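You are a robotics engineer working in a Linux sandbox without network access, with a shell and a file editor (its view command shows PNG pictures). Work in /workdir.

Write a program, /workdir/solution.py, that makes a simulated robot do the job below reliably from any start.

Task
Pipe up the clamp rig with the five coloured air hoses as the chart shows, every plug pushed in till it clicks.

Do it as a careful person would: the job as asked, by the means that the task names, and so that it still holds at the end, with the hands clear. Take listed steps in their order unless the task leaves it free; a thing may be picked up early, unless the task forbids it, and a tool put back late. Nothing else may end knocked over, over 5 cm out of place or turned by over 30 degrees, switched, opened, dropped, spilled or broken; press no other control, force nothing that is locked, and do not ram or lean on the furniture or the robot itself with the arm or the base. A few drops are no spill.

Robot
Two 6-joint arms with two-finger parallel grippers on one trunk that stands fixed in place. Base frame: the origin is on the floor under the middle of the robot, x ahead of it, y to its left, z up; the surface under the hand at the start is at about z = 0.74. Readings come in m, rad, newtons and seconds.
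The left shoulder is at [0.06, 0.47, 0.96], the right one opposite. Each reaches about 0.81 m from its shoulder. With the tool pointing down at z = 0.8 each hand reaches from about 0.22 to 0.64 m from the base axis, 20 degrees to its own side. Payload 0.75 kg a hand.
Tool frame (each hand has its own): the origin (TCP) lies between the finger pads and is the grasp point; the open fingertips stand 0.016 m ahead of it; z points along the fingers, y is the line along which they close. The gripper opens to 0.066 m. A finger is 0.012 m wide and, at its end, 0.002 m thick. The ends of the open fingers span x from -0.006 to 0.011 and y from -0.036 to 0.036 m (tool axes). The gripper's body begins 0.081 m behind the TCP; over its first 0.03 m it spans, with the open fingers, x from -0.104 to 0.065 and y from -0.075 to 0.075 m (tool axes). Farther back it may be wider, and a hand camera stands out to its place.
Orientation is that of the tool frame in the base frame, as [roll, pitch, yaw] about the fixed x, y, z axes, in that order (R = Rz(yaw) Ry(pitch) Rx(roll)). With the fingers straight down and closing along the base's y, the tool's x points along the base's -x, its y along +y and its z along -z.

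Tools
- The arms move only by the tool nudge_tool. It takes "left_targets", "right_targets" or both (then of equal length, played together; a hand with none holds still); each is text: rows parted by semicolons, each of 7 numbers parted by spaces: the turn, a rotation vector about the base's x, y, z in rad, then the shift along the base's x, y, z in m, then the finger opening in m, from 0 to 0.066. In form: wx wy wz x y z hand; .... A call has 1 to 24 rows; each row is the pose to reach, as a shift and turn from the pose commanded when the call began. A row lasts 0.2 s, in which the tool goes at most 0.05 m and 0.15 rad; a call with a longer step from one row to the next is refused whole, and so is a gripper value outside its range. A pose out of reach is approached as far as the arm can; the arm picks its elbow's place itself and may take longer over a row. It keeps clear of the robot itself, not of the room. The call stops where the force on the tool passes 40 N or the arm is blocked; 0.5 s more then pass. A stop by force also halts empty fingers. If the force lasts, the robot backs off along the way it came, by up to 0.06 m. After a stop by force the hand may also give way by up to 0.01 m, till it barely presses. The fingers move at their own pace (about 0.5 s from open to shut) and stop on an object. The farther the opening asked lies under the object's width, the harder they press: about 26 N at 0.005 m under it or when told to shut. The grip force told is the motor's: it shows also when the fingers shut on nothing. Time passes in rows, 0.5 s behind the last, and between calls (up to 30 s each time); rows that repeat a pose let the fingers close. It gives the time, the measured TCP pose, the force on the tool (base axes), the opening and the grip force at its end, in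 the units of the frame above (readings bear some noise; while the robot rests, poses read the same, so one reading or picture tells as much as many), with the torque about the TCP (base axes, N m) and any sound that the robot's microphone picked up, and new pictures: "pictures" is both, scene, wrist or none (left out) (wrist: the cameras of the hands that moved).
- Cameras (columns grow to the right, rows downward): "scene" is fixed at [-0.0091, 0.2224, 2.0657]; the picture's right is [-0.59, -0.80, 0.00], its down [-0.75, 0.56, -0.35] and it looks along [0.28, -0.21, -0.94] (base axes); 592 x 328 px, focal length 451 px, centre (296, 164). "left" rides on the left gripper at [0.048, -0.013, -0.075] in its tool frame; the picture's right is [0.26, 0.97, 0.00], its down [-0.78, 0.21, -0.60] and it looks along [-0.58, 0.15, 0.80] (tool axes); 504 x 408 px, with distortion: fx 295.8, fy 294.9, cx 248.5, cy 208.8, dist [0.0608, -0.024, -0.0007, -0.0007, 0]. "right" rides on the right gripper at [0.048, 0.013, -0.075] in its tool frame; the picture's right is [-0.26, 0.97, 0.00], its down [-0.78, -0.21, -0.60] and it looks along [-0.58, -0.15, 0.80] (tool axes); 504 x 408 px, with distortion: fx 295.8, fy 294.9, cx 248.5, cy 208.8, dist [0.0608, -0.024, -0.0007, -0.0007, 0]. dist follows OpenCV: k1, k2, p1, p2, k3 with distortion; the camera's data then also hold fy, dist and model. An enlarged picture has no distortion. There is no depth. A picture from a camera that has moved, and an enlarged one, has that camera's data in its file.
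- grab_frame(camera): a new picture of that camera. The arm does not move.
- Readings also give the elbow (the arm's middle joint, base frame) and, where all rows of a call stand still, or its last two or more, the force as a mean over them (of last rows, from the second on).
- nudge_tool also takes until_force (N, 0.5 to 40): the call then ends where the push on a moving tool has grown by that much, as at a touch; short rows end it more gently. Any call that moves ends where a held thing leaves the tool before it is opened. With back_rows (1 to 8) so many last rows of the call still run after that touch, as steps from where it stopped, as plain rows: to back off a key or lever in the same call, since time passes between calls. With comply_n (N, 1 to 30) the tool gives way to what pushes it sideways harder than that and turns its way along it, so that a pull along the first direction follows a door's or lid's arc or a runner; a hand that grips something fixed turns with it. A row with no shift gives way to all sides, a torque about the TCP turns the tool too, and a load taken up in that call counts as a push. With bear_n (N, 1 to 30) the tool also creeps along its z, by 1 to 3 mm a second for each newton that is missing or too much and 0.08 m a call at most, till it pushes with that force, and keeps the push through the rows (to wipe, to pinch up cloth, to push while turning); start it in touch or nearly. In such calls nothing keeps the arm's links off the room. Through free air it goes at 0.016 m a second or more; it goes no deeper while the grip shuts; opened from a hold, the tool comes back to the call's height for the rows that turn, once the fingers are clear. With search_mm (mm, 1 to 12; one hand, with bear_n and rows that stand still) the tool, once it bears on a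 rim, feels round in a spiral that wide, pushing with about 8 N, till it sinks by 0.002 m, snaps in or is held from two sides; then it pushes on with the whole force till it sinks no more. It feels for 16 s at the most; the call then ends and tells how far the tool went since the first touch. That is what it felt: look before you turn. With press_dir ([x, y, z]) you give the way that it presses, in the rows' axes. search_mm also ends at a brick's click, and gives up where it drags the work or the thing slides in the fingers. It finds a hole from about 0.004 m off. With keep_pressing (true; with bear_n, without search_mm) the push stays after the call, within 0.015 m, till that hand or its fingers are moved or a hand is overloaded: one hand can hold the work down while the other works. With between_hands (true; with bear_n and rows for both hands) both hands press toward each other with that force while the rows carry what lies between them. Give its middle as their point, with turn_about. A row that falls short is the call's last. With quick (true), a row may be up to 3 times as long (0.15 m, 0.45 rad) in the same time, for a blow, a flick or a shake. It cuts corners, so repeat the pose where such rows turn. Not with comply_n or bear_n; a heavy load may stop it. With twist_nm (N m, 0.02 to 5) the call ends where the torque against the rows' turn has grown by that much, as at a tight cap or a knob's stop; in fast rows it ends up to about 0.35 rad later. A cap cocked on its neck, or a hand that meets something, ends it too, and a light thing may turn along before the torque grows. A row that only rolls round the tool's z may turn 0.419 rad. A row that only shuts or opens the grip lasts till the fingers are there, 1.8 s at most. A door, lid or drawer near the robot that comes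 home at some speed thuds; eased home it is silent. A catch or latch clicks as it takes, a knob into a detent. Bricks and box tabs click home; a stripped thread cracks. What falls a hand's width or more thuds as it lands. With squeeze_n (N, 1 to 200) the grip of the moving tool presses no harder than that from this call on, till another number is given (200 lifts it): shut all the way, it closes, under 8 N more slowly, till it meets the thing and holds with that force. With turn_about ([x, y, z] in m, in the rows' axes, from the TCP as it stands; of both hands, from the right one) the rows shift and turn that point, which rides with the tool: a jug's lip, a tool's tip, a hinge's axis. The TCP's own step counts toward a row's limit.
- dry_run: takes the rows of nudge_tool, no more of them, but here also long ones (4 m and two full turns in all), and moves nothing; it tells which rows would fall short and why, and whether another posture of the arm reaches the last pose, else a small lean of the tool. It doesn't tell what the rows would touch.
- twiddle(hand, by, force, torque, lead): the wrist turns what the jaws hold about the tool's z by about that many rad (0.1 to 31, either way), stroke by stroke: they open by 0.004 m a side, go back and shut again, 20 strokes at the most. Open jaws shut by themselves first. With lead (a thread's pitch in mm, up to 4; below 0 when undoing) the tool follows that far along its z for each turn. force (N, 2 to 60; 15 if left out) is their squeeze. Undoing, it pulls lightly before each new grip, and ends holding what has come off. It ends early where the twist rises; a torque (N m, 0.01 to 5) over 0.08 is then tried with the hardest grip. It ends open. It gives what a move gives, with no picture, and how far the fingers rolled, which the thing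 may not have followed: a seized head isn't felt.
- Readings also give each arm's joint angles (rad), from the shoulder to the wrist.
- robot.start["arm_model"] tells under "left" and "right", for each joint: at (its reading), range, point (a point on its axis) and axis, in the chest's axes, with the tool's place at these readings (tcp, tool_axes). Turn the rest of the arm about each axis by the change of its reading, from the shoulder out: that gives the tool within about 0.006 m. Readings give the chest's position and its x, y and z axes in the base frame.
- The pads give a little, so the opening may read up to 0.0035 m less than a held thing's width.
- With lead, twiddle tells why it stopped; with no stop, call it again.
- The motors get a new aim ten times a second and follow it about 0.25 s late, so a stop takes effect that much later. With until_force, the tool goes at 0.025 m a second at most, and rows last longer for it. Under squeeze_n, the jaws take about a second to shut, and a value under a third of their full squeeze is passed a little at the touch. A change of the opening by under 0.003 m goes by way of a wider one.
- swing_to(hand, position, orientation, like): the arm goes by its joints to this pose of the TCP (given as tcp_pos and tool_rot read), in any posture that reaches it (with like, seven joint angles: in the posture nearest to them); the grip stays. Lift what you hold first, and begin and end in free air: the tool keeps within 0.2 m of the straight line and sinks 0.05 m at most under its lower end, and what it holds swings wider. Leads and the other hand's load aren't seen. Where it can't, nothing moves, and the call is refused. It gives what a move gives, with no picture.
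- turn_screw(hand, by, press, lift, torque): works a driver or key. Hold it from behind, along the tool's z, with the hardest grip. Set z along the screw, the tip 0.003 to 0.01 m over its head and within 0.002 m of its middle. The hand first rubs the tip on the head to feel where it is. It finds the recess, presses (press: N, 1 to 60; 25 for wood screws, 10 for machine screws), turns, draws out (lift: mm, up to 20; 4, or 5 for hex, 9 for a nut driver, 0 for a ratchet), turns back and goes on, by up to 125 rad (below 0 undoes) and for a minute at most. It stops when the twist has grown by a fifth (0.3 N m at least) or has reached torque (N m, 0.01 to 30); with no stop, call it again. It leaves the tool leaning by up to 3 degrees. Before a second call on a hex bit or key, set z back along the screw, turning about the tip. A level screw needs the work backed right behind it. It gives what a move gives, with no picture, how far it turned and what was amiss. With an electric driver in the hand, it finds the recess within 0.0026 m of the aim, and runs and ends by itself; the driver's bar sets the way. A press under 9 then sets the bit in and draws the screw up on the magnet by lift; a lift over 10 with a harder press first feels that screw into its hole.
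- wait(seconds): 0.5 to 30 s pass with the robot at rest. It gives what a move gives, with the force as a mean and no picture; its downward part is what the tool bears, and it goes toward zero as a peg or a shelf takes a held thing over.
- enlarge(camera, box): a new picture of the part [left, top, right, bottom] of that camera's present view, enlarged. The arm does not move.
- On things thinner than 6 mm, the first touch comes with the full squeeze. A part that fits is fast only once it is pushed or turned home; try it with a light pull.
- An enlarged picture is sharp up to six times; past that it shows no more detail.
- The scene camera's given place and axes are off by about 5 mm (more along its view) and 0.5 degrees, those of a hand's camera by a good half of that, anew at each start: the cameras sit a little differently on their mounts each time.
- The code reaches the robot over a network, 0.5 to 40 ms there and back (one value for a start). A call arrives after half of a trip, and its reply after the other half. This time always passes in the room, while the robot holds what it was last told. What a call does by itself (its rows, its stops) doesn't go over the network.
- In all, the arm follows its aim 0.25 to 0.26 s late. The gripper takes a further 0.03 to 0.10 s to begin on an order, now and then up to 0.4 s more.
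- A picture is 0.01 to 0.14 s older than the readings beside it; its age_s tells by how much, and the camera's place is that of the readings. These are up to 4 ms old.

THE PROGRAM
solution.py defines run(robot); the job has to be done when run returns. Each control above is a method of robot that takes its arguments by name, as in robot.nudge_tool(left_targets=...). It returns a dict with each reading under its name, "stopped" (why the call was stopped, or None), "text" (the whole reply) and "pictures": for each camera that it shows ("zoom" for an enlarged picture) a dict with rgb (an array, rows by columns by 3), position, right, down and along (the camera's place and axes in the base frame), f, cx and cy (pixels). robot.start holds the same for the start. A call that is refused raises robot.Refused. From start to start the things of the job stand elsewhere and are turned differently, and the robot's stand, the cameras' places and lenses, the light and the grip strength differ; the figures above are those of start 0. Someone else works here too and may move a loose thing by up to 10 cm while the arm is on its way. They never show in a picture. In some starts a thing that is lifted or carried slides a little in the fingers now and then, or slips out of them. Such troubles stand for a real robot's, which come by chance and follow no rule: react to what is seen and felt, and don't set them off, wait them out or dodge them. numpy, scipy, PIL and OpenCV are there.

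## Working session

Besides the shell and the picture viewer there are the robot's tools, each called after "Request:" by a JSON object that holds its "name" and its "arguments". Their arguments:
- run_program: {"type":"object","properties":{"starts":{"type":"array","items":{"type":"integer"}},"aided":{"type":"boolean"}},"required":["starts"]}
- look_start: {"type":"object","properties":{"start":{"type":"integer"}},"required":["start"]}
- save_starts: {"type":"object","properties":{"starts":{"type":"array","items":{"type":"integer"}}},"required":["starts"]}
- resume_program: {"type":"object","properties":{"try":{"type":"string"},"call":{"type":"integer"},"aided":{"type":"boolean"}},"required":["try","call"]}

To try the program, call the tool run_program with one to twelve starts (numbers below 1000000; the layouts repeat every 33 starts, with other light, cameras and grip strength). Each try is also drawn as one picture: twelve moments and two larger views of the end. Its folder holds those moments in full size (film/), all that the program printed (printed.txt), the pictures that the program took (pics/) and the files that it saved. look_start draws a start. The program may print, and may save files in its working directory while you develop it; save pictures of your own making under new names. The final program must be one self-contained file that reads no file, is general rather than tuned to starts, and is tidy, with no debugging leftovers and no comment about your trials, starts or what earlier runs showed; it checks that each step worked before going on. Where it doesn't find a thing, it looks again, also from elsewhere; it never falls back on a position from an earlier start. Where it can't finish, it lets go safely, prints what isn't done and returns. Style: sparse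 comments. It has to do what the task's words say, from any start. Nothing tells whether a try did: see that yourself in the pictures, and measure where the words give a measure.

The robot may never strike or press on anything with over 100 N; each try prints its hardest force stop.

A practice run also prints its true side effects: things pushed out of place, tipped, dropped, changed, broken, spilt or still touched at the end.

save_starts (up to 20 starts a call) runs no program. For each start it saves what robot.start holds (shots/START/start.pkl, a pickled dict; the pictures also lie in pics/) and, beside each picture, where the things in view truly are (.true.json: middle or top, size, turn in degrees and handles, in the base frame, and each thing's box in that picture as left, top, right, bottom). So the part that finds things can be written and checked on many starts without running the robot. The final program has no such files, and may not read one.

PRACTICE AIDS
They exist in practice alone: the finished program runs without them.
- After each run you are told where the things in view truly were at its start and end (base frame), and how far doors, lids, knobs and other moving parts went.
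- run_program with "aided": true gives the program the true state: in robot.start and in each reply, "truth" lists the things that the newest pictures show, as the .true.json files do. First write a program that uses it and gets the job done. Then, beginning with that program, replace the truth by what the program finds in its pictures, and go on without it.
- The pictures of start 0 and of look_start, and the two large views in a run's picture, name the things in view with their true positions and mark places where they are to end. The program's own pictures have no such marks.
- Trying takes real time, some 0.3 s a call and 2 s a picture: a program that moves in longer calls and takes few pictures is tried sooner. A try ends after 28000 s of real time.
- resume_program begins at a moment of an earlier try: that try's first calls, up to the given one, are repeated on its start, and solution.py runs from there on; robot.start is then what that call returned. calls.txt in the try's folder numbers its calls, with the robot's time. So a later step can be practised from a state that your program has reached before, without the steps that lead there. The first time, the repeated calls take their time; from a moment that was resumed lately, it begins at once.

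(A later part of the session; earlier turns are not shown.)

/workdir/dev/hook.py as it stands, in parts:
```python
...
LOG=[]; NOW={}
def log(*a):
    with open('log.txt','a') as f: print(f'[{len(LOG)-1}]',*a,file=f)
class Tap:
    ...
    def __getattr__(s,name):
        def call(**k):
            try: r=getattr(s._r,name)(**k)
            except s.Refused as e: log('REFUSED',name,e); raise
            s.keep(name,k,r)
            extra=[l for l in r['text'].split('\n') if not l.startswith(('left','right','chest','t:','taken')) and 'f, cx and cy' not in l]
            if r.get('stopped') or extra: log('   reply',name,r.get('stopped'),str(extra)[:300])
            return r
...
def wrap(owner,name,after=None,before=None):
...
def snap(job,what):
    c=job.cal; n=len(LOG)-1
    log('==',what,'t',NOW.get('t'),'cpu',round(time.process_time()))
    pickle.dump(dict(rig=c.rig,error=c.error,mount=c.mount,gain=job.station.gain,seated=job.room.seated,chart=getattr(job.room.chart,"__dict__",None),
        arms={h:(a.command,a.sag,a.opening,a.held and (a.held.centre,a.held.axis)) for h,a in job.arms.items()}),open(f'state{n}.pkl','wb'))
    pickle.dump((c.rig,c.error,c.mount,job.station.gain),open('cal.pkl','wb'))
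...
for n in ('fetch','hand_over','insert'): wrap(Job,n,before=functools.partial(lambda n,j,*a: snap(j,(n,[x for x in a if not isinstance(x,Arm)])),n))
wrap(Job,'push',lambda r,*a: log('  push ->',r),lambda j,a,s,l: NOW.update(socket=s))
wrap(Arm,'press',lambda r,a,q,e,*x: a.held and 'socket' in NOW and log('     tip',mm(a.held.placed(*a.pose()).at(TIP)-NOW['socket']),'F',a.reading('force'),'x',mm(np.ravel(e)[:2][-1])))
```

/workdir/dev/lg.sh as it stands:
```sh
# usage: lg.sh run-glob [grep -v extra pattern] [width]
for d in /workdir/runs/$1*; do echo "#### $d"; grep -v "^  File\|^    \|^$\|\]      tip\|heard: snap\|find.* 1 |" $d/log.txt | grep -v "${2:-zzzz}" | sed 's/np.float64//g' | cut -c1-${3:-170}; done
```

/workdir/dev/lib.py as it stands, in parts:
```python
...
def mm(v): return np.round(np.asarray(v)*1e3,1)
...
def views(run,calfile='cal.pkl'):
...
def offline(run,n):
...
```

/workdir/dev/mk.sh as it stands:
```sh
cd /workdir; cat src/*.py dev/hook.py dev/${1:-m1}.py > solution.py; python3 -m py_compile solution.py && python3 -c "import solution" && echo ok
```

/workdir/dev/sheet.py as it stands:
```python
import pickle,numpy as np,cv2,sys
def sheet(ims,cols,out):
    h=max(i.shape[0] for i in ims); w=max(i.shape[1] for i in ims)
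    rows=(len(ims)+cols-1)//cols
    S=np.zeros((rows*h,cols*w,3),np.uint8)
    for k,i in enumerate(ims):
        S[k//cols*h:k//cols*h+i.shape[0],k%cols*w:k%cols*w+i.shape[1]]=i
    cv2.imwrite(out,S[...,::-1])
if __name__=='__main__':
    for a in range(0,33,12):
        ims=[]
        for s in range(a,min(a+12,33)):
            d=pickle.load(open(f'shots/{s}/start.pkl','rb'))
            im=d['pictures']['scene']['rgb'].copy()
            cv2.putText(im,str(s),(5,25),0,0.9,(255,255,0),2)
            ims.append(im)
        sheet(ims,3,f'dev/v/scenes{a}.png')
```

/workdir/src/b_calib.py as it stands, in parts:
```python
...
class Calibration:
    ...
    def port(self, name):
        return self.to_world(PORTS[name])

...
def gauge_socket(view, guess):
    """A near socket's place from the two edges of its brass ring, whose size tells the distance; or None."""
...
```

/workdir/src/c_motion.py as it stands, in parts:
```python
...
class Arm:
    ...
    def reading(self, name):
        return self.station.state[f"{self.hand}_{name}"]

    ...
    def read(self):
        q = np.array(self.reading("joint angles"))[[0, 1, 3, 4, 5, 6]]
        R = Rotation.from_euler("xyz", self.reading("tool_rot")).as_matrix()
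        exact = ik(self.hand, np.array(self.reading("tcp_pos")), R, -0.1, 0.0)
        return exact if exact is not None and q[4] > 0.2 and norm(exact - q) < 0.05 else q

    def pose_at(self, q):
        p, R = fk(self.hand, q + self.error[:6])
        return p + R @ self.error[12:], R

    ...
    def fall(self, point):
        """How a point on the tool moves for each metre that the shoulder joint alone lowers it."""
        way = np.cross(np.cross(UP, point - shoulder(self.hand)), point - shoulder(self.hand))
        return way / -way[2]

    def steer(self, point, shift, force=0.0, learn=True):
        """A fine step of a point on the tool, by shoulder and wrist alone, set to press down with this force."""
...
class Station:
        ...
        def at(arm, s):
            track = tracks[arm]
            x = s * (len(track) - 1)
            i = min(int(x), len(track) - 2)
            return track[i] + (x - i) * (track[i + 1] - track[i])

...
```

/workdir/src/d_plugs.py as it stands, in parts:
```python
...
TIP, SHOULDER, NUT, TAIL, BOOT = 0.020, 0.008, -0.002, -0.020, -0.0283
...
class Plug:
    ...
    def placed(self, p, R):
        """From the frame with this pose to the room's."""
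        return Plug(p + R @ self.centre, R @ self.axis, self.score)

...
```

Request:
{"name": "run_program", "arguments": {"starts": [8,0,15], "aided": true}}

```text
start 8: the program crashed; ended at 0 s after 0 calls; force stops 0; side effects: none; picture: runs/015_start8/film.png
truly, at the start (base frame, m): red air hose middle [0.374, -0.255, 0.744]; red hose plug middle [0.271, -0.234, 0.747], turned 170.0 degrees; red hose plug middle [0.279, -0.192, 0.747], turned 169.0 degrees; blue air hose middle [0.5, 0.351, 0.744]; blue hose plug middle [0.41, 0.285, 0.747], turned -155.0 degrees; blue hose plug middle [0.392, 0.323, 0.747], turned -154.0 degrees; yellow air hose middle [0.491, -0.365, 0.744]; yellow hose plug middle [0.384, -0.4, 0.747], turned -173.0 degrees; yellow hose plug middle [0.379, -0.358, 0.747], turned -172.0 degrees; green air hose middle [0.392, 0.154, 0.746]; green hose plug middle [0.294, 0.116, 0.747], turned 101.0 degrees; green hose plug middle [0.319, 0.149, 0.748], turned -39.0 degrees; white air hose middle [0.318, -0.099, 0.744]; white hose plug middle [0.272, 0.003, 0.747], turned 102.0 degrees; white hose plug middle [0.313, 0.013, 0.747], turned 104.0 degrees; hose chart middle [0.771, -0.059, 0.873], turned -79.0 degrees
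truly, at the end (base frame, m): red air hose middle [0.374, -0.255, 0.744]; red hose plug middle [0.271, -0.234, 0.747], turned 170.0 degrees; red hose plug middle [0.279, -0.192, 0.747], turned 169.0 degrees; blue air hose middle [0.5, 0.351, 0.744]; blue hose plug middle [0.41, 0.285, 0.747], turned -155.0 degrees; blue hose plug middle [0.392, 0.323, 0.747], turned -154.0 degrees; yellow air hose middle [0.491, -0.365, 0.744]; yellow hose plug middle [0.384, -0.4, 0.747], turned -173.0 degrees; yellow hose plug middle [0.379, -0.358, 0.747], turned -172.0 degrees; green air hose middle [0.392, 0.154, 0.746]; green hose plug middle [0.294, 0.116, 0.747], turned 101.0 degrees; green hose plug middle [0.319, 0.149, 0.748], turned -39.0 degrees; white air hose middle [0.318, -0.099, 0.744]; white hose plug middle [0.272, 0.003, 0.747], turned 102.0 degrees; white hose plug middle [0.313, 0.013, 0.747], turned 104.0 degrees; hose chart middle [0.771, -0.059, 0.873], turned -79.0 degrees
Traceback (most recent call last):
  File "solution.py", line 1615, in <module>
    wrap(Arm,'press',lambda r,a,q,e,*x: a.held and 'socket' in NOW and log('     tip',mm(a.held.placed(*a.pose()).at(TIP)-NOW['socket']),'F',a.reading('force'),'x',mm(np.ravel(e)[:2][-1])))
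    ~~~~^^^^^^^^^^^^^^^^^^^^^^^^^^^^^^^^^^^^^^^^^^^^^^^^^^^^^^^^^^^^^^^^^^^^^^^^^^^^^^^^^^^^^^^^^^^^^^^^^^^^^^^^^^^^^^^^^^^^^^^^^^^^^^^^^^^^^^^^^^^^^^^^^^^^^^^^^^^^^^^^^^^^^^^^^^^^^^^^^^^^^
  File "solution.py", line 1587, in wrap
    f=owner[name] if isinstance(owner,dict) else getattr(owner,name)
                                                 ~~~~~~~^^^^^^^^^^^^
AttributeError: type object 'Arm' has no attribute 'press'

start 0: the program crashed; ended at 0 s after 0 calls; force stops 0; side effects: none; picture: runs/015_start0/film.png
truly, at the start (base frame, m): red air hose middle [0.536, -0.268, 0.744]; red hose plug middle [0.44, -0.326, 0.748], turned -154.0 degrees; red hose plug middle [0.425, -0.287, 0.747], turned -158.0 degrees; blue air hose middle [0.495, 0.279, 0.744]; blue hose plug middle [0.389, 0.313, 0.747], turned 151.0 degrees; blue hose plug middle [0.408, 0.35, 0.747], turned 153.0 degrees; yellow air hose middle [0.399, -0.344, 0.744]; yellow hose plug middle [0.295, -0.336, 0.747], turned -180.0 degrees; yellow hose plug middle [0.296, -0.294, 0.748], turned 178.0 degrees; green air hose middle [0.418, 0.157, 0.744]; green hose plug middle [0.305, 0.175, 0.747], turned 146.0 degrees; green hose plug middle [0.329, 0.209, 0.747], turned 144.0 degrees; white air hose middle [0.271, -0.177, 0.744]; white hose plug middle [0.25, -0.067, 0.747], turned 89.0 degrees; white hose plug middle [0.292, -0.067, 0.747], turned 91.0 degrees; hose chart middle [0.754, 0.003, 0.873], turned -101.0 degrees
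truly, at the end (base frame, m): red air hose middle [0.536, -0.268, 0.744]; red hose plug middle [0.44, -0.326, 0.748], turned -154.0 degrees; red hose plug middle [0.425, -0.287, 0.747], turned -158.0 degrees; blue air hose middle [0.495, 0.279, 0.744]; blue hose plug middle [0.389, 0.313, 0.747], turned 151.0 degrees; blue hose plug middle [0.408, 0.35, 0.747], turned 153.0 degrees; yellow air hose middle [0.399, -0.344, 0.744]; yellow hose plug middle [0.295, -0.336, 0.747], turned -180.0 degrees; yellow hose plug middle [0.296, -0.294, 0.748], turned 178.0 degrees; green air hose middle [0.418, 0.157, 0.744]; green hose plug middle [0.305, 0.175, 0.747], turned 146.0 degrees; green hose plug middle [0.329, 0.209, 0.747], turned 144.0 degrees; white air hose middle [0.271, -0.177, 0.744]; white hose plug middle [0.25, -0.067, 0.747], turned 89.0 degrees; white hose plug middle [0.292, -0.067, 0.747], turned 91.0 degrees; hose chart middle [0.754, 0.003, 0.873], turned -101.0 degrees
Traceback (most recent call last):
  File "solution.py", line 1615, in <module>
    wrap(Arm,'press',lambda r,a,q,e,*x: a.held and 'socket' in NOW and log('     tip',mm(a.held.placed(*a.pose()).at(TIP)-NOW['socket']),'F',a.reading('force'),'x',mm(np.ravel(e)[:2][-1])))
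    ~~~~^^^^^^^^^^^^^^^^^^^^^^^^^^^^^^^^^^^^^^^^^^^^^^^^^^^^^^^^^^^^^^^^^^^^^^^^^^^^^^^^^^^^^^^^^^^^^^^^^^^^^^^^^^^^^^^^^^^^^^^^^^^^^^^^^^^^^^^^^^^^^^^^^^^^^^^^^^^^^^^^^^^^^^^^^^^^^^^^^^^^^
  File "solution.py", line 1587, in wrap
    f=owner[name] if isinstance(owner,dict) else getattr(owner,name)
                                                 ~~~~~~~^^^^^^^^^^^^
AttributeError: type object 'Arm' has no attribute 'press'

start 15: the program crashed; ended at 0 s after 0 calls; force stops 0; side effects: none; picture: runs/015_start15/film.png
truly, at the start (base frame, m): red air hose middle [0.378, -0.298, 0.744]; red hose plug middle [0.276, -0.342, 0.747], turned -167.0 degrees; red hose plug middle [0.267, -0.301, 0.747], turned -167.0 degrees; blue air hose middle [0.512, 0.275, 0.744]; blue hose plug middle [0.4, 0.264, 0.747], turned 174.0 degrees; blue hose plug middle [0.404, 0.306, 0.747], turned 176.0 degrees; yellow air hose middle [0.428, -0.464, 0.744]; yellow hose plug middle [0.323, -0.422, 0.747], turned 147.0 degrees; yellow hose plug middle [0.346, -0.387, 0.747], turned 148.0 degrees; green air hose middle [0.385, 0.165, 0.744]; green hose plug middle [0.274, 0.192, 0.747], turned 145.0 degrees; green hose plug middle [0.299, 0.226, 0.747], turned 144.0 degrees; white air hose middle [0.317, -0.069, 0.744]; white hose plug middle [0.284, 0.038, 0.747], turned 95.0 degrees; white hose plug middle [0.325, 0.042, 0.747], turned 97.0 degrees
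truly, at the end (base frame, m): red air hose middle [0.378, -0.298, 0.744]; red hose plug middle [0.276, -0.342, 0.747], turned -167.0 degrees; red hose plug middle [0.267, -0.301, 0.747], turned -167.0 degrees; blue air hose middle [0.512, 0.275, 0.744]; blue hose plug middle [0.4, 0.264, 0.747], turned 174.0 degrees; blue hose plug middle [0.404, 0.306, 0.747], turned 176.0 degrees; yellow air hose middle [0.428, -0.464, 0.744]; yellow hose plug middle [0.323, -0.422, 0.747], turned 147.0 degrees; yellow hose plug middle [0.346, -0.387, 0.747], turned 148.0 degrees; green air hose middle [0.385, 0.165, 0.744]; green hose plug middle [0.274, 0.192, 0.747], turned 145.0 degrees; green hose plug middle [0.299, 0.226, 0.747], turned 144.0 degrees; white air hose middle [0.317, -0.069, 0.744]; white hose plug middle [0.284, 0.038, 0.747], turned 95.0 degrees; white hose plug middle [0.325, 0.042, 0.747], turned 97.0 degrees
Traceback (most recent call last):
  File "solution.py", line 1615, in <module>
    wrap(Arm,'press',lambda r,a,q,e,*x: a.held and 'socket' in NOW and log('     tip',mm(a.held.placed(*a.pose()).at(TIP)-NOW['socket']),'F',a.reading('force'),'x',mm(np.ravel(e)[:2][-1])))
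    ~~~~^^^^^^^^^^^^^^^^^^^^^^^^^^^^^^^^^^^^^^^^^^^^^^^^^^^^^^^^^^^^^^^^^^^^^^^^^^^^^^^^^^^^^^^^^^^^^^^^^^^^^^^^^^^^^^^^^^^^^^^^^^^^^^^^^^^^^^^^^^^^^^^^^^^^^^^^^^^^^^^^^^^^^^^^^^^^^^^^^^^^^
  File "solution.py", line 1587, in wrap
    f=owner[name] if isinstance(owner,dict) else getattr(owner,name)
                                                 ~~~~~~~^^^^^^^^^^^^
AttributeError: type object 'Arm' has no attribute 'press'
```

```bash
cd /workdir; python3 - <<'E'
s=open('dev/hook.py').read()
i=s.index("wrap(Job,'push'")
s=s[:i]+'''wrap(Job,'push',lambda r,j,a,s: log('  push ->',r,mm(a.tip-s),a.reading('force')))
wrap(Job,'enter',lambda r,j,a,s: log('  enter ->',r,mm(a.tip-s),len(LOG)-NOW['n']),lambda j,a,s: NOW.update(socket=s,n=len(LOG)))
wrap(Arm,'steer',lambda r,a,p,d,f=0,*x: log('     tip',mm(a.tip-NOW['socket']),'asked',mm(d),'F',a.reading('force'),f))
wrap(Job,'recover',before=lambda j,t: snap(j,('recover',str(t))))
def print(*a,**k):
    import builtins
    if k: builtins.print(*a,**k)
    else: log('PRINT',*a)
'''
open('dev/hook.py','w').write(s)
E
cat > dev/t21.py <<'E'
exec(open('/workdir/dev/lib.py').read())
L,cal,V=views('014_start8')
for k,p in ((81,'P'),(101,'S'),(158,'1'),(183,'B'),(235,'2'),(251,'2'),(275,'A'),(290,'A'),(308,'A'),(324,'A')):
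    r=gauge_socket(V[k],cal.port(p)); print(k,None if r is None else mm(r-cal.port(p)))
job=offline('014_start8',268); a=job.arms['left']
for d in ([.001,0,0],[0,.001,0],.0025*a.fall(a.tip),[0,0,-.0025]):
    a.follow=lambda path: print(mm(path[0]-a.read()),mm(a.held.placed(*a.pose_at(path[0])).at(TIP)-a.tip))
    a.steer(a.tip,np.array(d))
E
python3 dev/t21.py; sh dev/mk.sh; python3 -m pyflakes src/*.py 2>&1 | head -3
```

```text
81 [-0.1 -0.3 -0.2]
101 [-0.7 -2.   1.6]
158 [-0.8 -0.9 -0.1]
183 [-2.4 -0.2  0.3]
235 [-1.3 -0.3 -0.5]
251 [-1.  -0.6 -0.5]
275 [-2.2 -0.3  0.4]
290 [-2.  -0.4 -0.1]
308 [-1.7 -0.2  0.6]
324 [-1.9 -0.5  0.2]
[ 0.   0.4  0.   1.2 -5.   2.2] [ 1. -0. -0.]
[  0.   -1.5   0.  -13.5   0.5  12.3] [ 0.  1. -0.]
[ 0.   4.5  0.  -0.6 -0.3  0.7] [-0.3  0.4 -2.5]
[ 0.   5.2  0.   5.2 -2.1 -3.5] [-0.   0.  -2.5]
ok
python3.13: No module named pyflakes
```

Request:
{"name": "run_program", "arguments": {"starts": [8,0,15], "aided": true}}

```text
start 8: the program ran to its end; ended at 1846 s after 1259 calls; force stops 4, the hardest at 40 N; side effects: none; picture: runs/016_start8/film.png
truly, at the start (base frame, m): red air hose middle [0.374, -0.255, 0.744]; red hose plug middle [0.271, -0.234, 0.747], turned 170.0 degrees; red hose plug middle [0.279, -0.192, 0.747], turned 169.0 degrees; blue air hose middle [0.5, 0.351, 0.744]; blue hose plug middle [0.41, 0.285, 0.747], turned -155.0 degrees; blue hose plug middle [0.392, 0.323, 0.747], turned -154.0 degrees; yellow air hose middle [0.491, -0.365, 0.744]; yellow hose plug middle [0.384, -0.4, 0.747], turned -173.0 degrees; yellow hose plug middle [0.379, -0.358, 0.747], turned -172.0 degrees; green air hose middle [0.392, 0.154, 0.746]; green hose plug middle [0.294, 0.116,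 0.747], turned 101.0 degrees; green hose plug middle [0.319, 0.149, 0.748], turned -39.0 degrees; white air hose middle [0.318, -0.099, 0.744]; white hose plug middle [0.272, 0.003, 0.747], turned 102.0 degrees; white hose plug middle [0.313, 0.013, 0.747], turned 104.0 degrees; hose chart middle [0.771, -0.059, 0.873], turned -79.0 degrees
truly, at the end (base frame, m): red air hose middle [0.524, 0.034, 0.911]; red hose plug middle [0.518, 0.011, 0.802], turned 12.0 degrees; red hose plug middle [0.517, 0.095, 0.81], turned 9.0 degrees; blue air hose middle [0.434, -0.331, 0.756]; blue hose plug middle [0.547, -0.248, 0.747], turned -119.0 degrees; blue hose plug middle [0.348, -0.223, 0.749], turned 10.0 degrees; yellow air hose middle [0.449, -0.036, 0.897]; yellow hose plug middle [0.517, -0.084, 0.802], turned 16.0 degrees; yellow hose plug middle [0.41, 0.036, 0.801], turned -51.0 degrees; green air hose middle [0.443, -0.043, 0.866]; green hose plug middle [0.519, -0.133, 0.801], turned 80.0 degrees; green hose plug middle [0.37, 0.004, 0.77], turned -5.0 degrees; white air hose middle [0.47, -0.149, 0.904]; white hose plug middle [0.518, -0.181, 0.8], turned 53.0 degrees; white hose plug middle [0.41, -0.162, 0.801], turned 80.0 degrees

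start 0: the program ran to its end; ended at 578 s after 347 calls; force stops 1, the hardest at 40 N; side effects: ar blue hose a is still touched; ar blue hose b does not stay where it was left; picture: runs/016_start0/film.png
truly, at the start (base frame, m): red air hose middle [0.536, -0.268, 0.744]; red hose plug middle [0.44, -0.326, 0.748], turned -154.0 degrees; red hose plug middle [0.425, -0.287, 0.747], turned -158.0 degrees; blue air hose middle [0.495, 0.279, 0.744]; blue hose plug middle [0.389, 0.313, 0.747], turned 151.0 degrees; blue hose plug middle [0.408, 0.35, 0.747], turned 153.0 degrees; yellow air hose middle [0.399, -0.344, 0.744]; yellow hose plug middle [0.295, -0.336, 0.747], turned -180.0 degrees; yellow hose plug middle [0.296, -0.294, 0.748], turned 178.0 degrees; green air hose middle [0.418, 0.157, 0.744]; green hose plug middle [0.305, 0.175, 0.747], turned 146.0 degrees; green hose plug middle [0.329, 0.209, 0.747], turned 144.0 degrees; white air hose middle [0.271, -0.177, 0.744]; white hose plug middle [0.25, -0.067, 0.747], turned 89.0 degrees; white hose plug middle [0.292, -0.067, 0.747], turned 91.0 degrees; hose chart middle [0.754, 0.003, 0.873], turned -101.0 degrees
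truly, at the end (base frame, m): red air hose middle [0.511, 0.055, 0.912]; red hose plug middle [0.518, 0.095, 0.81], turned 120.0 degrees; red hose plug middle [0.517, 0.012, 0.802], turned 68.0 degrees; blue air hose middle [0.303, 0.177, 0.962]; blue hose plug middle [0.233, 0.188, 1.131], turned 139.0 degrees; blue hose plug middle [0.329, 0.206, 0.775], turned 177.0 degrees; yellow air hose middle [0.399, -0.344, 0.744]; green air hose middle [0.417, 0.158, 0.744]; green hose plug middle [0.305, 0.175, 0.747], turned 145.0 degrees; green hose plug middle [0.327, 0.212, 0.747], turned 148.0 degrees; white air hose middle [0.271, -0.177, 0.744]; white hose plug middle [0.25, -0.067, 0.747], turned 89.0 degrees; white hose plug middle [0.292, -0.067, 0.747], turned 91.0 degrees

start 15: the program ran to its end; ended at 1261 s after 1199 calls; force stops 2, the hardest at 40 N; side effects: ar green hose b is still touched; picture: runs/016_start15/film.png
truly, at the start (base frame, m): red air hose middle [0.378, -0.298, 0.744]; red hose plug middle [0.276, -0.342, 0.747], turned -167.0 degrees; red hose plug middle [0.267, -0.301, 0.747], turned -167.0 degrees; blue air hose middle [0.512, 0.275, 0.744]; blue hose plug middle [0.4, 0.264, 0.747], turned 174.0 degrees; blue hose plug middle [0.404, 0.306, 0.747], turned 176.0 degrees; yellow air hose middle [0.428, -0.464, 0.744]; yellow hose plug middle [0.323, -0.422, 0.747], turned 147.0 degrees; yellow hose plug middle [0.346, -0.387, 0.747], turned 148.0 degrees; green air hose middle [0.385, 0.165, 0.744]; green hose plug middle [0.274, 0.192, 0.747], turned 145.0 degrees; green hose plug middle [0.299, 0.226, 0.747], turned 144.0 degrees; white air hose middle [0.317, -0.069, 0.744]; white hose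 plug middle [0.284, 0.038, 0.747], turned 95.0 degrees; white hose plug middle [0.325, 0.042, 0.747], turned 97.0 degrees
truly, at the end (base frame, m): red air hose middle [0.527, 0.049, 0.914]; red hose plug middle [0.518, 0.011, 0.801], turned 31.0 degrees; red hose plug middle [0.518, 0.096, 0.811], turned 3.0 degrees; blue air hose middle [0.466, -0.031, 0.909]; blue hose plug middle [0.411, -0.017, 0.801], turned -48.0 degrees; blue hose plug middle [0.518, -0.037, 0.8], turned -97.0 degrees; yellow air hose middle [0.481, -0.016, 0.9]; yellow hose plug middle [0.517, -0.085, 0.801], turned 60.0 degrees; yellow hose plug middle [0.41, 0.036, 0.801], turned -97.0 degrees; green air hose middle [0.277, 0.197, 0.954]; green hose plug middle [0.275, 0.163, 0.764], turned 165.0 degrees; green hose plug middle [0.237, 0.19, 1.137], turned -159.0 degrees; white air hose middle [0.316, -0.064, 0.744]; white hose plug middle [0.271, 0.04, 0.747], turned 102.0 degrees; white hose plug middle [0.319, 0.049, 0.747], turned 98.0 degrees
```

```bash
cd /workdir; sh dev/lg.sh 016 "held\|refind\|socket\| take \|took\|enter -> True\|push -> True\|find \|== ('rec" 150 | head -120
```

```text
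#### /workdir/runs/016_start0
[30] [ 0.5284 -0.0723  0.0175]
[32] {'red': ['S', 'P'], 'blue': ['1', 'B'], 'yellow': ['2', 'A'], 'green': ['3', 'C'], 'white': ['4', 'D']} [ 0.6718  0.0416 -0.1857]
[32] == ('fetch', ['red']) t 61.1 cpu 11
[58] == ('hand_over', ['red']) t 108.9 cpu 23
[73] == ('insert', ['red', ['S', 'P']]) t 138.7 cpu 33
[73]  share [('right', 'P', (-113.4)), ('left', 'S', (117.1))]
[97] == ('insert', ['red', ['S']]) t 168.4 cpu 34
[97]  share [('left', 'S', (117.1))]
[122] [('red ai', [0.511, 0.055, 0.912], 0.985)]
[122] == ('fetch', ['blue']) t 191.7 cpu 36
[136] == ('hand_over', ['blue']) t 217.8 cpu 48
[151] == ('insert', ['blue', ['1', 'B']]) t 246.1 cpu 56
[151]  share [('right', '1', (-156.4)), ('left', 'B', (102.0))]
[175]   push -> False [ -8.9   0.8 -12.7] [11.6, 11.9, 23.4]
[177]    reply nudge_tool stopped in row 1 (right hand): the force on the tool passed its limit at 40 N (the readings are from after the stop); the co
[178]    reply swing_to None ['stops so far: 1, the hardest at 40 N']
[178] PRINT blue hose: a move was stopped: stopped in row 1 (right hand): the force on the tool passed its limit at 40 N (the readings are from after 
[178] == ('insert', ['blue', ['1', 'B']]) t 272.9 cpu 58
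[178]  share [('right', '1', (-116.4)), ('left', 'B', (102.0))]
[180]    reply swing_to None ['stops so far: 1, the hardest at 40 N']
[181]    reply swing_to None ['stops so far: 1, the hardest at 40 N']
[182]    reply nudge_tool None ['stops so far: 1, the hardest at 40 N']
[183]    reply nudge_tool None ['stops so far: 1, the hardest at 40 N']
[184]    reply nudge_tool None ['stops so far: 1, the hardest at 40 N']
[185]    reply nudge_tool None ['stops so far: 1, the hardest at 40 N']
[185] == ('hand_over', ['blue']) t 283.0 cpu 58
[186]    reply nudge_tool None ['stops so far: 1, the hardest at 40 N']
[187]    reply wait None ['stops so far: 1, the hardest at 40 N']
[189] PRINT blue hose: the blue plug isn't seen in the left hand
[189] == ('hand_over', ['blue']) t 289.3 cpu 60
[190]    reply nudge_tool None ['stops so far: 1, the hardest at 40 N']
[191]    reply wait None ['stops so far: 1, the hardest at 40 N']
[193] PRINT blue hose: the blue plug isn't seen in the left hand
[193] == ('hand_over', ['blue']) t 293.8 cpu 61
[194]    reply nudge_tool None ['stops so far: 1, the hardest at 40 N']
[195]    reply wait None ['stops so far: 1, the hardest at 40 N']
[197] PRINT blue hose: the blue plug isn't seen in the left hand
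[197] == ('hand_over', ['blue']) t 298.4 cpu 62
[198]    reply nudge_tool None ['stops so far: 1, the hardest at 40 N']
[199]    reply wait None ['stops so far: 1, the hardest at 40 N']
[201] PRINT blue hose: the blue plug isn't seen in the left hand
[201] == ('hand_over', ['blue']) t 304.2 cpu 64
[202]    reply nudge_tool None ['stops so far: 1, the hardest at 40 N']
[203]    reply wait None ['stops so far: 1, the hardest at 40 N']
[205] PRINT blue hose: the blue plug isn't seen in the left hand
[205] == ('hand_over', ['blue']) t 308.7 cpu 65
[206]    reply nudge_tool None ['stops so far: 1, the hardest at 40 N']
[207]    reply wait None ['stops so far: 1, the hardest at 40 N']
[209] PRINT blue hose: the blue plug isn't seen in the left hand
[210] [('blue a', [0.304, 0.176, 0.962], 1.115)]
[210] == ('hand_over', ['yellow']) t 313.1 cpu 66
[211]    reply nudge_tool None ['stops so far: 1, the hardest at 40 N']
[212]    reply wait None ['stops so far: 1, the hardest at 40 N']
[214] PRINT yellow hose: the yellow plug isn't seen in the left hand
[214] == ('hand_over', ['yellow']) t 317.6 cpu 67
[215]    reply nudge_tool None ['stops so far: 1, the hardest at 40 N']
[216]    reply wait None ['stops so far: 1, the hardest at 40 N']
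[218] PRINT yellow hose: the yellow plug isn't seen in the left hand
[218] == ('hand_over', ['yellow']) t 322.1 cpu 69
[219]    reply nudge_tool None ['stops so far: 1, the hardest at 40 N']
[220]    reply wait None ['stops so far: 1, the hardest at 40 N']
[222] PRINT yellow hose: the yellow plug isn't seen in the left hand
[222] == ('hand_over', ['yellow']) t 328.0 cpu 70
[223]    reply nudge_tool None ['stops so far: 1, the hardest at 40 N']
[224]    reply wait None ['stops so far: 1, the hardest at 40 N']
[226] PRINT yellow hose: the yellow plug isn't seen in the left hand
[226] == ('hand_over', ['yellow']) t 332.5 cpu 71
[227]    reply nudge_tool None ['stops so far: 1, the hardest at 40 N']
[228]    reply wait None ['stops so far: 1, the hardest at 40 N']
[230] PRINT yellow hose: the yellow plug isn't seen in the left hand
[230] == ('hand_over', ['yellow']) t 337.0 cpu 72
[231]    reply nudge_tool None ['stops so far: 1, the hardest at 40 N']
[232]    reply wait None ['stops so far: 1, the hardest at 40 N']
[234] PRINT yellow hose: the yellow plug isn't seen in the left hand
[234] == ('hand_over', ['yellow']) t 342.8 cpu 74
[235]    reply nudge_tool None ['stops so far: 1, the hardest at 40 N']
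[236]    reply wait None ['stops so far: 1, the hardest at 40 N']
[238] PRINT yellow hose: the yellow plug isn't seen in the left hand
[238] == ('hand_over', ['yellow']) t 347.3 cpu 75
[239]    reply nudge_tool None ['stops so far: 1, the hardest at 40 N']
[240]    reply wait None ['stops so far: 1, the hardest at 40 N']
[242] PRINT yellow hose: the yellow plug isn't seen in the left hand
[243] [('yellow', [0.399, -0.344, 0.744], 0.747)]
[243] == ('hand_over', ['green']) t 351.7 cpu 76
[244]    reply nudge_tool None ['stops so far: 1, the hardest at 40 N']
[245]    reply wait None ['stops so far: 1, the hardest at 40 N']
[247] PRINT green hose: the green plug isn't seen in the left hand
[247] == ('hand_over', ['green']) t 356.3 cpu 78
[248]    reply nudge_tool None ['stops so far: 1, the hardest at 40 N']
[249]    reply wait None ['stops so far: 1, the hardest at 40 N']
[251] PRINT green hose: the green plug isn't seen in the left hand
[251] == ('hand_over', ['green']) t 360.8 cpu 79
[252]    reply nudge_tool None ['stops so far: 1, the hardest at 40 N']
[253]    reply wait None ['stops so far: 1, the hardest at 40 N']
[255] PRINT green hose: the green plug isn't seen in the left hand
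[255] == ('hand_over', ['green']) t 366.7 cpu 80
[256]    reply nudge_tool None ['stops so far: 1, the hardest at 40 N']
[257]    reply wait None ['stops so far: 1, the hardest at 40 N']
[259] PRINT green hose: the green plug isn't seen in the left hand
[259] == ('hand_over', ['green']) t 371.1 cpu 82
[260]    reply nudge_tool None ['stops so far: 1, the hardest at 40 N']
[261]    reply wait None ['stops so far: 1, the hardest at 40 N']
[263] PRINT green hose: the green plug isn't seen in the left hand
[263] == ('hand_over', ['green']) t 375.7 cpu 83
[264]    reply nudge_tool None ['stops so far: 1, the hardest at 40 N']
[265]    reply wait None ['stops so far: 1, the hardest at 40 N']
[267] PRINT green hose: the green plug isn't seen in the left hand
[267] == ('hand_over', ['green']) t 381.5 cpu 84
[268]    reply nudge_tool None ['stops so far: 1, the hardest at 40 N']
[269]    reply wait None ['stops so far: 1, the hardest at 40 N']
[271] PRINT green hose: the green plug isn't seen in the left hand
[271] == ('hand_over', ['green']) t 386.1 cpu 85
[272]    reply nudge_tool None ['stops so far: 1, the hardest at 40 N']
[273]    reply wait None ['stops so far: 1, the hardest at 40 N']
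[275] PRINT green hose: the green plug isn't seen in the left hand
[276] [('green ', [0.417, 0.158, 0.744], 0.747)]
[276] == ('hand_over', ['white']) t 390.5 cpu 87
[277]    reply nudge_tool None ['stops so far: 1, the hardest at 40 N']
[278]    reply wait None ['stops so far: 1, the hardest at 40 N']
```

```bash
cd /workdir; sed -i "s/'t:','taken'))/'t:','taken','stops so far'))/" dev/hook.py; sed -i 's/heard: snap/heard: snap\\|None ..stops so far/' dev/lg.sh; cat > dev/rg.sh <<'E'
# usage: rg.sh run lo hi : full log between calls
awk -v lo=$2 -v hi=$3 '{n=$1; gsub(/[\[\]]/,"",n); if (n+0>=lo && n+0<=hi) print}' /workdir/runs/$1*/log.txt | grep -v "None ..stops so far" | sed 's/np.float64//g; s/  */ /g' | cut -c1-${4:-150}
E
sh dev/rg.sh 016_start0 151 189; for s in 8 15; do sh dev/lg.sh 016_start$s | grep "PRINT\|-> False\|stopped in" | grep -v "a move was stopped" | cut -c1-120 | uniq -f1 -c | head -24; done
```

```text
[151] held right tip [26.4 0.3 34.5] slant 48.3 y 0.2 s=0.58 w=13.4 | [346.8 200.3 912.9] tilt 14 az 145 s=0.58 err [ 1.8 8.3 -2.1] ttilt 14
[151] == ('insert', ['blue', ['1', 'B']]) t 246.1 cpu 56
[151] share [('right', '1', (-156.4)), ('left', 'B', (102.0))]
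[154] held right tip [26.3 0.3 34.6] slant 47.8 y 0.1 s=0.53 w=13.4 | [528.6 -22.4 836.6] tilt 1 az 3 s=0.53 err [ 6.6 12.6 -0.4] ttilt 0
[156] socket [-1.5 0.2 0.9]
[158] tip [-1. 1.4 2.2] asked [ 1.2 0.5 -1.7] F [-1.2, -1.1, 3.1] 0
[159] tip [ 0.7 -0.2 1.2] asked [ 1.5 -0.9 0.8] F [-3.6, -3.5, 2.2] 0
[160] tip [ 0.1 -0.4 0.1] asked [-0.1 0.7 1.8] F [2.7, 5.5, -0.3] 0
[161] tip [ 0. -0.2 0.3] asked [0.5 1. 2.9] F [2.5, 3.9, 0.0] 0
[162] tip [ 0.3 -0.2 1. ] asked [-0.5 -0.4 -2.5] F [-4.5, -4.3, 2.6] 0.0
[163] tip [-0.3 -0.9 -1.5] asked [-0.5 -0.4 -2.5] F [-1.9, -1.8, 3.0] 2.0
[164] tip [-0.2 -0.9 -2.1] asked [-0.5 -0.5 -2.5] F [1.5, 2.2, 3.4] 2.0
[165] tip [-1. -0.7 -3.4] asked [-0.5 -0.5 -2.5] F [1.0, 2.2, 5.5] 4.0
[165] enter -> True [-1. -0.7 -3.4] 8
[166] tip [-0.5 0.1 -3.6] asked [ 0.5 0.3 -2.5] F [-3.5, -1.9, 6.1] 2.0
[167] tip [-0.2 -0.4 -4.4] asked [ 0.2 -0.1 -2.5] F [0.9, 1.3, 6.6] 5.0
[168] tip [-1.2 -0.9 -7.3] asked [ 0.1 0.2 -2.5] F [1.8, 2.0, 8.1] 8.0
[169] tip [-1.4 -1.2 -7.8] asked [ 0.6 0.5 -2.5] F [0.3, -0.2, 11.0] 8.0
[170] tip [-1.6 -1.4 -8.6] asked [ 0.7 0.6 -2.5] F [1.4, 0.3, 14.9] 11.0
[171] tip [-2.5 -1.1 -9.3] asked [ 0.8 0.7 -2.5] F [2.2, 1.4, 16.4] 14.0
[172] tip [ -4.1 -1.2 -10.3] asked [ 1.3 0.6 -2.5] F [2.6, 1.8, 21.4] 17.0
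[173] tip [ -6.5 -1. -11.8] asked [ 2.1 0.6 -2.5] F [2.9, 4.2, 21.0] 20.0
[174] tip [ -7.8 -0.5 -12.5] asked [ 3.2 0.5 -2.5] F [4.5, 5.0, 20.3] 20.0
[175] tip [ -8.9 0.8 -12.7] asked [ 3.9 0.3 -2.5] F [11.6, 11.9, 23.4] 23.0
[175] push -> False [ -8.9 0.8 -12.7] [11.6, 11.9, 23.4]
[177] reply nudge_tool stopped in row 1 (right hand): the force on the tool passed its limit at 40 N (the readings are from after the stop); the comma
[178] PRINT blue hose: a move was stopped: stopped in row 1 (right hand): the force on the tool passed its limit at 40 N (the readings are from after 
[178] == ('recover', 'a move was stopped: stopped in row 1 (right hand): the force on the tool passed its limit at 40 N (the readings are from after t
[178] == ('insert', ['blue', ['1', 'B']]) t 272.9 cpu 58
[178] share [('right', '1', (-116.4)), ('left', 'B', (102.0))]
[179] reply nudge_tool stopped in row 2 (right hand): the held thing left the tool; the commanded pose is now the measured one ['stops so far: 1, the 
[181] PRINT blue hose: a move was stopped: stopped in row 2 (right hand): the held thing left the tool; the commanded pose is now the measured one
[181] == ('recover', 'a move was stopped: stopped in row 2 (right hand): the held thing left the tool; the commanded pose is now the measured one') t 
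[185] == ('hand_over', ['blue']) t 283.0 cpu 58
[189] PRINT blue hose: the blue plug isn't seen in the left hand
[189] == ('recover', "the blue plug isn't seen in the left hand") t 289.3 cpu 60
[189] == ('hand_over', ['blue']) t 289.3 cpu 60
      1 [89]   enter -> False [ 1.2 -0.8 -1. ] 7
      1 [145]   push -> False [ -7.   -1.  -14.4] [14.7, -12.0, 24.1]
      1 [146]    reply nudge_tool stopped in row 7 (left hand): the force on the tool passed its limit at 40 N (the readings are
      1 [148]    reply nudge_tool stopped in row 3 (left hand): the force on the tool passed its limit at 40 N (the readings are
      1 [168]   enter -> False [-0.3  2.6 -1.5] 9
      1 [183]   enter -> False [-7.8 -3.9 -1.2] 9
      1 [254]   enter -> False [ 1.7 -0.3 -1.4] 11
      1 [315]   push -> False [  6.8   9.8 -15.3] [6.6, -7.6, 21.1]
      1 [316]    reply nudge_tool stopped in row 7 (left hand): the held thing left the tool; the commanded pose is now the meas
      1 [380]    reply nudge_tool stopped in row 1 (right hand): the force on the tool passed its limit at 40 N (the readings ar
      6 [404] PRINT blue hose: the blue plug is no longer where it was
      1 [583]   push -> False [-25.1  -0.8 -21.6] [3.8, 9.9, 16.3]
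      1 [584]    reply nudge_tool stopped in row 3 (right hand): the held thing left the tool; the commanded pose is now the mea
      3 [663] PRINT green hose: neither green plug can be gripped
      1 [735] PRINT green hose: the right arm can't reach that far
      1 [746] PRINT green hose: the hanging green plug can't be gripped
      1 [779]   enter -> False [ 1.  -0.1 -2. ] 9
      1 [819]   enter -> False [ 0.6  0.4 -1.5] 9
      1 [834]   enter -> False [ 0.1 -1.1 -1.3] 7
      1 [848]   enter -> False [ 0.2  0.8 -2. ] 6
      1 [863]   enter -> False [-0.2 -0.5 -1.3] 7
      1 [878]   enter -> False [-0.4 -2.  -1. ] 7
      1 [879] PRINT green hose: the green plug didn't click into port C
      1 [894]   enter -> False [-0.1 -0.2  0.6] 6
      1 [101]   push -> False [-13.9   4.1 -11.5] [7.5, 9.8, 24.8]
      1 [199]   enter -> False [ 0.7  1.4 -1.5] 11
      1 [214]   enter -> False [ 0.4  0.2 -2.2] 9
      1 [256]   enter -> False [-0.2 -0.7 -1.2] 7
      1 [272]   enter -> False [ 0.9  0.8 -0.6] 8
      1 [287]   enter -> False [-1.7 -1.7 -0.4] 9
      1 [314]    reply nudge_tool stopped in row 1 (left hand): the held thing left the tool; the commanded pose is now the meas
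      1 [319] PRINT yellow hose: the left hand holds no plug
      1 [491]   enter -> False [-0.9  2.3 -0.6] 8
      1 [512]   enter -> False [ 0.3 -1.  -1. ] 8
      1 [532]   enter -> False [ 0.1 -0.  -2.4] 9
      1 [547]   enter -> False [ 0.7 -0.3 -2.8] 9
      1 [568]   push -> False [-5.9  7.  -7. ] [3.8, 0.2, 33.6]
      1 [569] PRINT green hose: the green plug didn't click into port C
      1 [598]   push -> False [-8.1  5.9 -8.2] [9.5, -8.1, 33.7]
      1 [618]   enter -> False [-1.3  1.4 -1.9] 10
      1 [635]   enter -> False [-2.1 -0.3 -1.9] 11
      1 [651]   enter -> False [-2.   0.3 -1.6] 10
      1 [664]   enter -> False [-0.9 -0.3 -2.3] 7
      1 [665] PRINT green hose: the green plug didn't click into port C
      1 [682]   enter -> False [ 0.  -2.3 -1.9] 11
      1 [697]   enter -> False [-1.8  0.4 -2. ] 9
      1 [715]   enter -> False [ 0.1  2.8 -1.6] 12
      1 [728]   enter -> False [-1.7  2.  -1.6] 7
```

```bash
cd /workdir; sh dev/rg.sh 016_start15 76 101 | sed 's/asked.*F/F/' | cut -c1-110; echo;  sh dev/rg.sh 016_start15 480 568 | sed 's/asked.*F/F/' | cut -c1-110 | head -90
```

```text
[77] held right tip [26.1 0.6 29. ] slant 51.2 y 0.6 s=0.58 w=13.3 | [518.4 12.5 835.2] tilt 0 az -146 s=0.58 
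[79] socket [-0.8 -0.1 0.4]
[81] tip [-0.4 -0.3 0.1] F [-4.3, -7.0, 2.9] 0
[82] tip [1.5 1.7 2.8] F [5.0, 6.0, -3.1] 0
[83] tip [-1.6 0.8 -0.2] F [4.9, 6.6, -5.5] 0
[84] tip [0.2 0.8 1.6] F [3.2, 4.5, -5.8] 0
[85] tip [0.3 0.6 1.9] F [1.6, 3.3, -4.8] 0
[86] tip [ 0.9 -0.2 2.4] F [-4.5, -7.0, 1.8] 0.0
[87] tip [ 0.2 -0.8 -0.1] F [-6.4, -8.6, 3.1] 2.0
[88] tip [ 0.1 -0.5 -0.1] F [-0.5, -2.5, 2.5] 2.0
[89] tip [-1.7 -0.8 -2.8] F [-2.0, -3.8, 3.8] 4.0
[89] enter -> True [-1.7 -0.8 -2.8] 9
[90] tip [-1.3 -0.4 -2.4] F [-4.3, -6.0, 3.0] 2.0
[91] tip [-1.7 -0.5 -4.4] F [0.4, -4.3, 6.0] 5.0
[92] tip [-1.7 -0.5 -4.7] F [-1.2, -4.5, 5.9] 5.0
[93] tip [-2.8 -0.6 -6.5] F [0.3, 1.4, 7.8] 8.0
[94] tip [-2.7 -0.4 -6.8] F [0.8, -0.8, 9.8] 8.0
[95] tip [-3.6 -0.4 -7.8] F [0.8, -3.4, 14.7] 11.0
[96] tip [-3.6 -0.1 -8.1] F [0.4, -2.3, 13.9] 11.0
[97] tip [-4. 0. -8.2] F [4.9, 2.5, 18.2] 14.0
[98] tip [-5.8 0.2 -9.2] F [2.6, 1.1, 21.7] 17.0
[99] tip [-7.3 0.8 -9.5] F [5.4, 2.9, 22.5] 20.0
[100] tip [-11.2 2.4 -11. ] F [8.6, 12.4, 25.7] 23.0
[101] tip [-13.9 4.1 -11.5] F [7.5, 9.8, 24.8] 23.0
[101] push -> False [-13.9 4.1 -11.5] [7.5, 9.8, 24.8]

[480] held left tip [29.1 -0.1 26.1] slant 67.2 y -2.1 s=0.29 w=13.2 | [ 410.3 -108.2 836.1] tilt 1 az 180 s=0
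[482] socket [-1.3 0.1 1. ]
[484] tip [ 0.4 -0.1 2.7] F [-0.8, 2.2, 3.8] 0
[485] tip [ 0.4 -0. 2.3] F [-2.3, 5.2, 3.4] 0
[486] tip [ 0.6 -1.8 4.4] F [0.5, -1.5, 0.3] 0
[487] tip [ 0.4 -0.1 2.4] F [1.1, -3.8, 0.0] 0
[488] tip [-0.3 1.3 -0.2] F [0.3, -1.9, 1.7] 0.0
[489] tip [-0.3 1.6 -0.5] F [-0.8, 3.4, 5.4] 0.0
[490] tip [-0.5 1.9 -0.6] F [0.3, 2.1, 7.8] 2.0
[491] tip [-0.9 2.3 -0.6] F [0.4, -1.6, 10.4] 4.0
[491] enter -> False [-0.9 2.3 -0.6] 8
[495] held left tip [26.5 0.7 30.6] slant 61.9 y -1.3 s=0.30 w=13.2 | [ 410.2 -107.8 839. ] tilt 5 az -24 s=0.
[498] held left tip [30.8 -0.8 23.5] slant 72.5 y -3.3 s=0.28 w=13.2 | [ 404.8 -103.9 832.8] tilt 11 az 161 s=
[501] held left tip [26.1 1.1 32.1] slant 63.7 y -1.5 s=0.31 w=13.2 | [ 413.6 -109.2 843.4] tilt 9 az -21 s=0.
[503] socket [0.5 0.1 0.4]
[505] tip [ 0.1 -2.9 8.1] F [0.0, -1.3, 2.2] 0
[506] tip [-0.8 -0.1 0.4] F [0.1, 4.9, 3.5] 0
[507] tip [ 0.7 -0.4 2.8] F [0.0, 0.2, -0.4] 0
[508] tip [ 0.1 -0.5 1.5] F [-0.5, -0.1, 2.7] 0.0
[509] tip [ 0.4 -0.1 -0.5] F [-0.9, 0.1, 2.3] 0.0
[510] tip [ 0.4 -0.4 -0.9] F [-0.9, 1.1, 3.3] 0.0
[511] tip [ 0.3 -1. -0.9] F [-0.4, -3.2, 7.3] 2.0
[512] tip [ 0.3 -1. -1. ] F [2.8, -4.6, 10.2] 4.0
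[512] enter -> False [ 0.3 -1. -1. ] 8
[516] held left tip [21.3 2.4 37.9] slant 52.1 y 0.3 s=0.26 w=13.2 | [ 410.7 -107.7 838.1] tilt 11 az -22 s=0.
[518] held left tip [23.5 1.9 35.8] slant 58.3 y -0.4 s=0.43 w=13.2 | [ 408.8 -105. 836.1] tilt 6 az 156 s=0.4
[520] held left tip [21.7 2.5 38.4] slant 54.7 y 0.2 s=0.42 w=13.2 | [ 410.1 -105.4 836. ] tilt 3 az -16 s=0.4
[522] socket [-0.4 -0.2 -0.1]
[524] tip [0.4 0.6 1.2] F [-2.9, 6.7, 2.9] 0
[525] tip [ 0.4 -1.8 3. ] F [1.0, -2.8, -2.9] 0
[526] tip [-0.5 -0.5 1.5] F [-1.1, 3.7, -3.1] 0
[527] tip [ 0.3 -0.9 2.9] F [0.0, -0.6, -3.3] 0
[528] tip [ 0.7 -1.6 3.9] F [-2.2, 7.2, 2.5] 0.0
[529] tip [ 0. -0.3 -1.1] F [-1.9, 5.5, 1.8] 2.0
[530] tip [-0. 0. -2.2] F [-0.1, -1.2, 3.2] 2.0
[531] tip [ 0. 0.1 -2.3] F [-0.7, 0.6, 5.0] 2.0
[532] tip [ 0.1 -0. -2.4] F [0.1, -1.4, 7.9] 4.0
[532] enter -> False [ 0.1 -0. -2.4] 9
[535] held left tip [21.5 2.5 38.7] slant 54.9 y 0.2 s=0.43 w=13.2 | [ 408.4 -108. 838.6] tilt 0 az 119 s=0.43
[537] socket [0.4 0.1 0.1]
[539] tip [0.2 1.3 0.9] F [-2.4, 7.8, 2.9] 0
[540] tip [ 1.1 -0.2 3.5] F [-2.5, 5.2, -0.9] 0
[541] tip [ 1.8 -2.2 6.1] F [-1.3, -0.6, -1.5] 0
[542] tip [-0. -1.7 3.5] F [-5.0, 9.0, 2.7] 0
[543] tip [ 0.4 -0. 0.9] F [-2.6, 10.7, 3.3] 0
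[544] tip [ 0. 0.5 -2.5] F [-3.3, 10.7, 4.0] 0.0
[545] tip [ 0.3 0.2 -2.5] F [-3.4, 9.6, 5.1] 0.0
[546] tip [ 0.6 -0.2 -2.6] F [-1.2, 5.7, 8.0] 2.0
[547] tip [ 0.7 -0.3 -2.8] F [-1.1, 3.5, 12.5] 4.0
[547] enter -> False [ 0.7 -0.3 -2.8] 9
[550] held left tip [21.5 2.5 38.4] slant 54.3 y 0.3 s=0.43 w=13.2 | [ 408.4 -106.6 837. ] tilt 0 az 9 s=0.43 
[552] socket [ 0.2 0.2 -0.2]
[554] tip [-0.3 -1.3 3.1] F [-2.7, 5.6, 2.0] 0
[555] tip [ 0.4 -1.5 3.5] F [-0.9, 2.3, 2.7] 0
[556] tip [ 0.2 -0.9 3.1] F [-0.4, 3.2, 2.3] 0
[557] tip [ 0. -0.3 0.5] F [-0.2, 3.5, 2.0] 0.0
[558] tip [ 0.1 -0.1 0.1] F [1.2, -0.8, 2.0] 0.0
[559] tip [-0.7 0.6 -2.8] F [-0.5, -2.9, 8.0] 2.0
[560] tip [-0.7 0.5 -2.8] F [-0.6, 3.2, 7.9] 2.0
[560] enter -> True [-0.7 0.5 -2.8] 7
[561] tip [-0.5 0.4 -2.8] F [-2.6, 5.2, 8.6] 2.0
[562] tip [-0.7 0.5 -2.9] F [0.3, -1.7, 12.0] 5.0
[563] tip [-0.8 0.9 -3.3] F [3.2, -1.8, 14.0] 8.0
[564] tip [-1.6 1.8 -4.1] F [3.7, -1.9, 19.1] 11.0
[565] tip [-2.6 2.8 -4.5] F [3.0, -3.2, 23.9] 14.0
[566] tip [-3.6 3.6 -5.3] F [6.6, -5.6, 26.1] 17.0
[567] tip [-4.5 5.1 -6.1] F [6.5, -5.7, 29.5] 20.0
[568] tip [-5.4 6.2 -7. ] F [3.8, 0.2, 33.6] 23.0
[568] push -> False [-5.9 7. -7. ] [3.8, 0.2, 33.6]
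```

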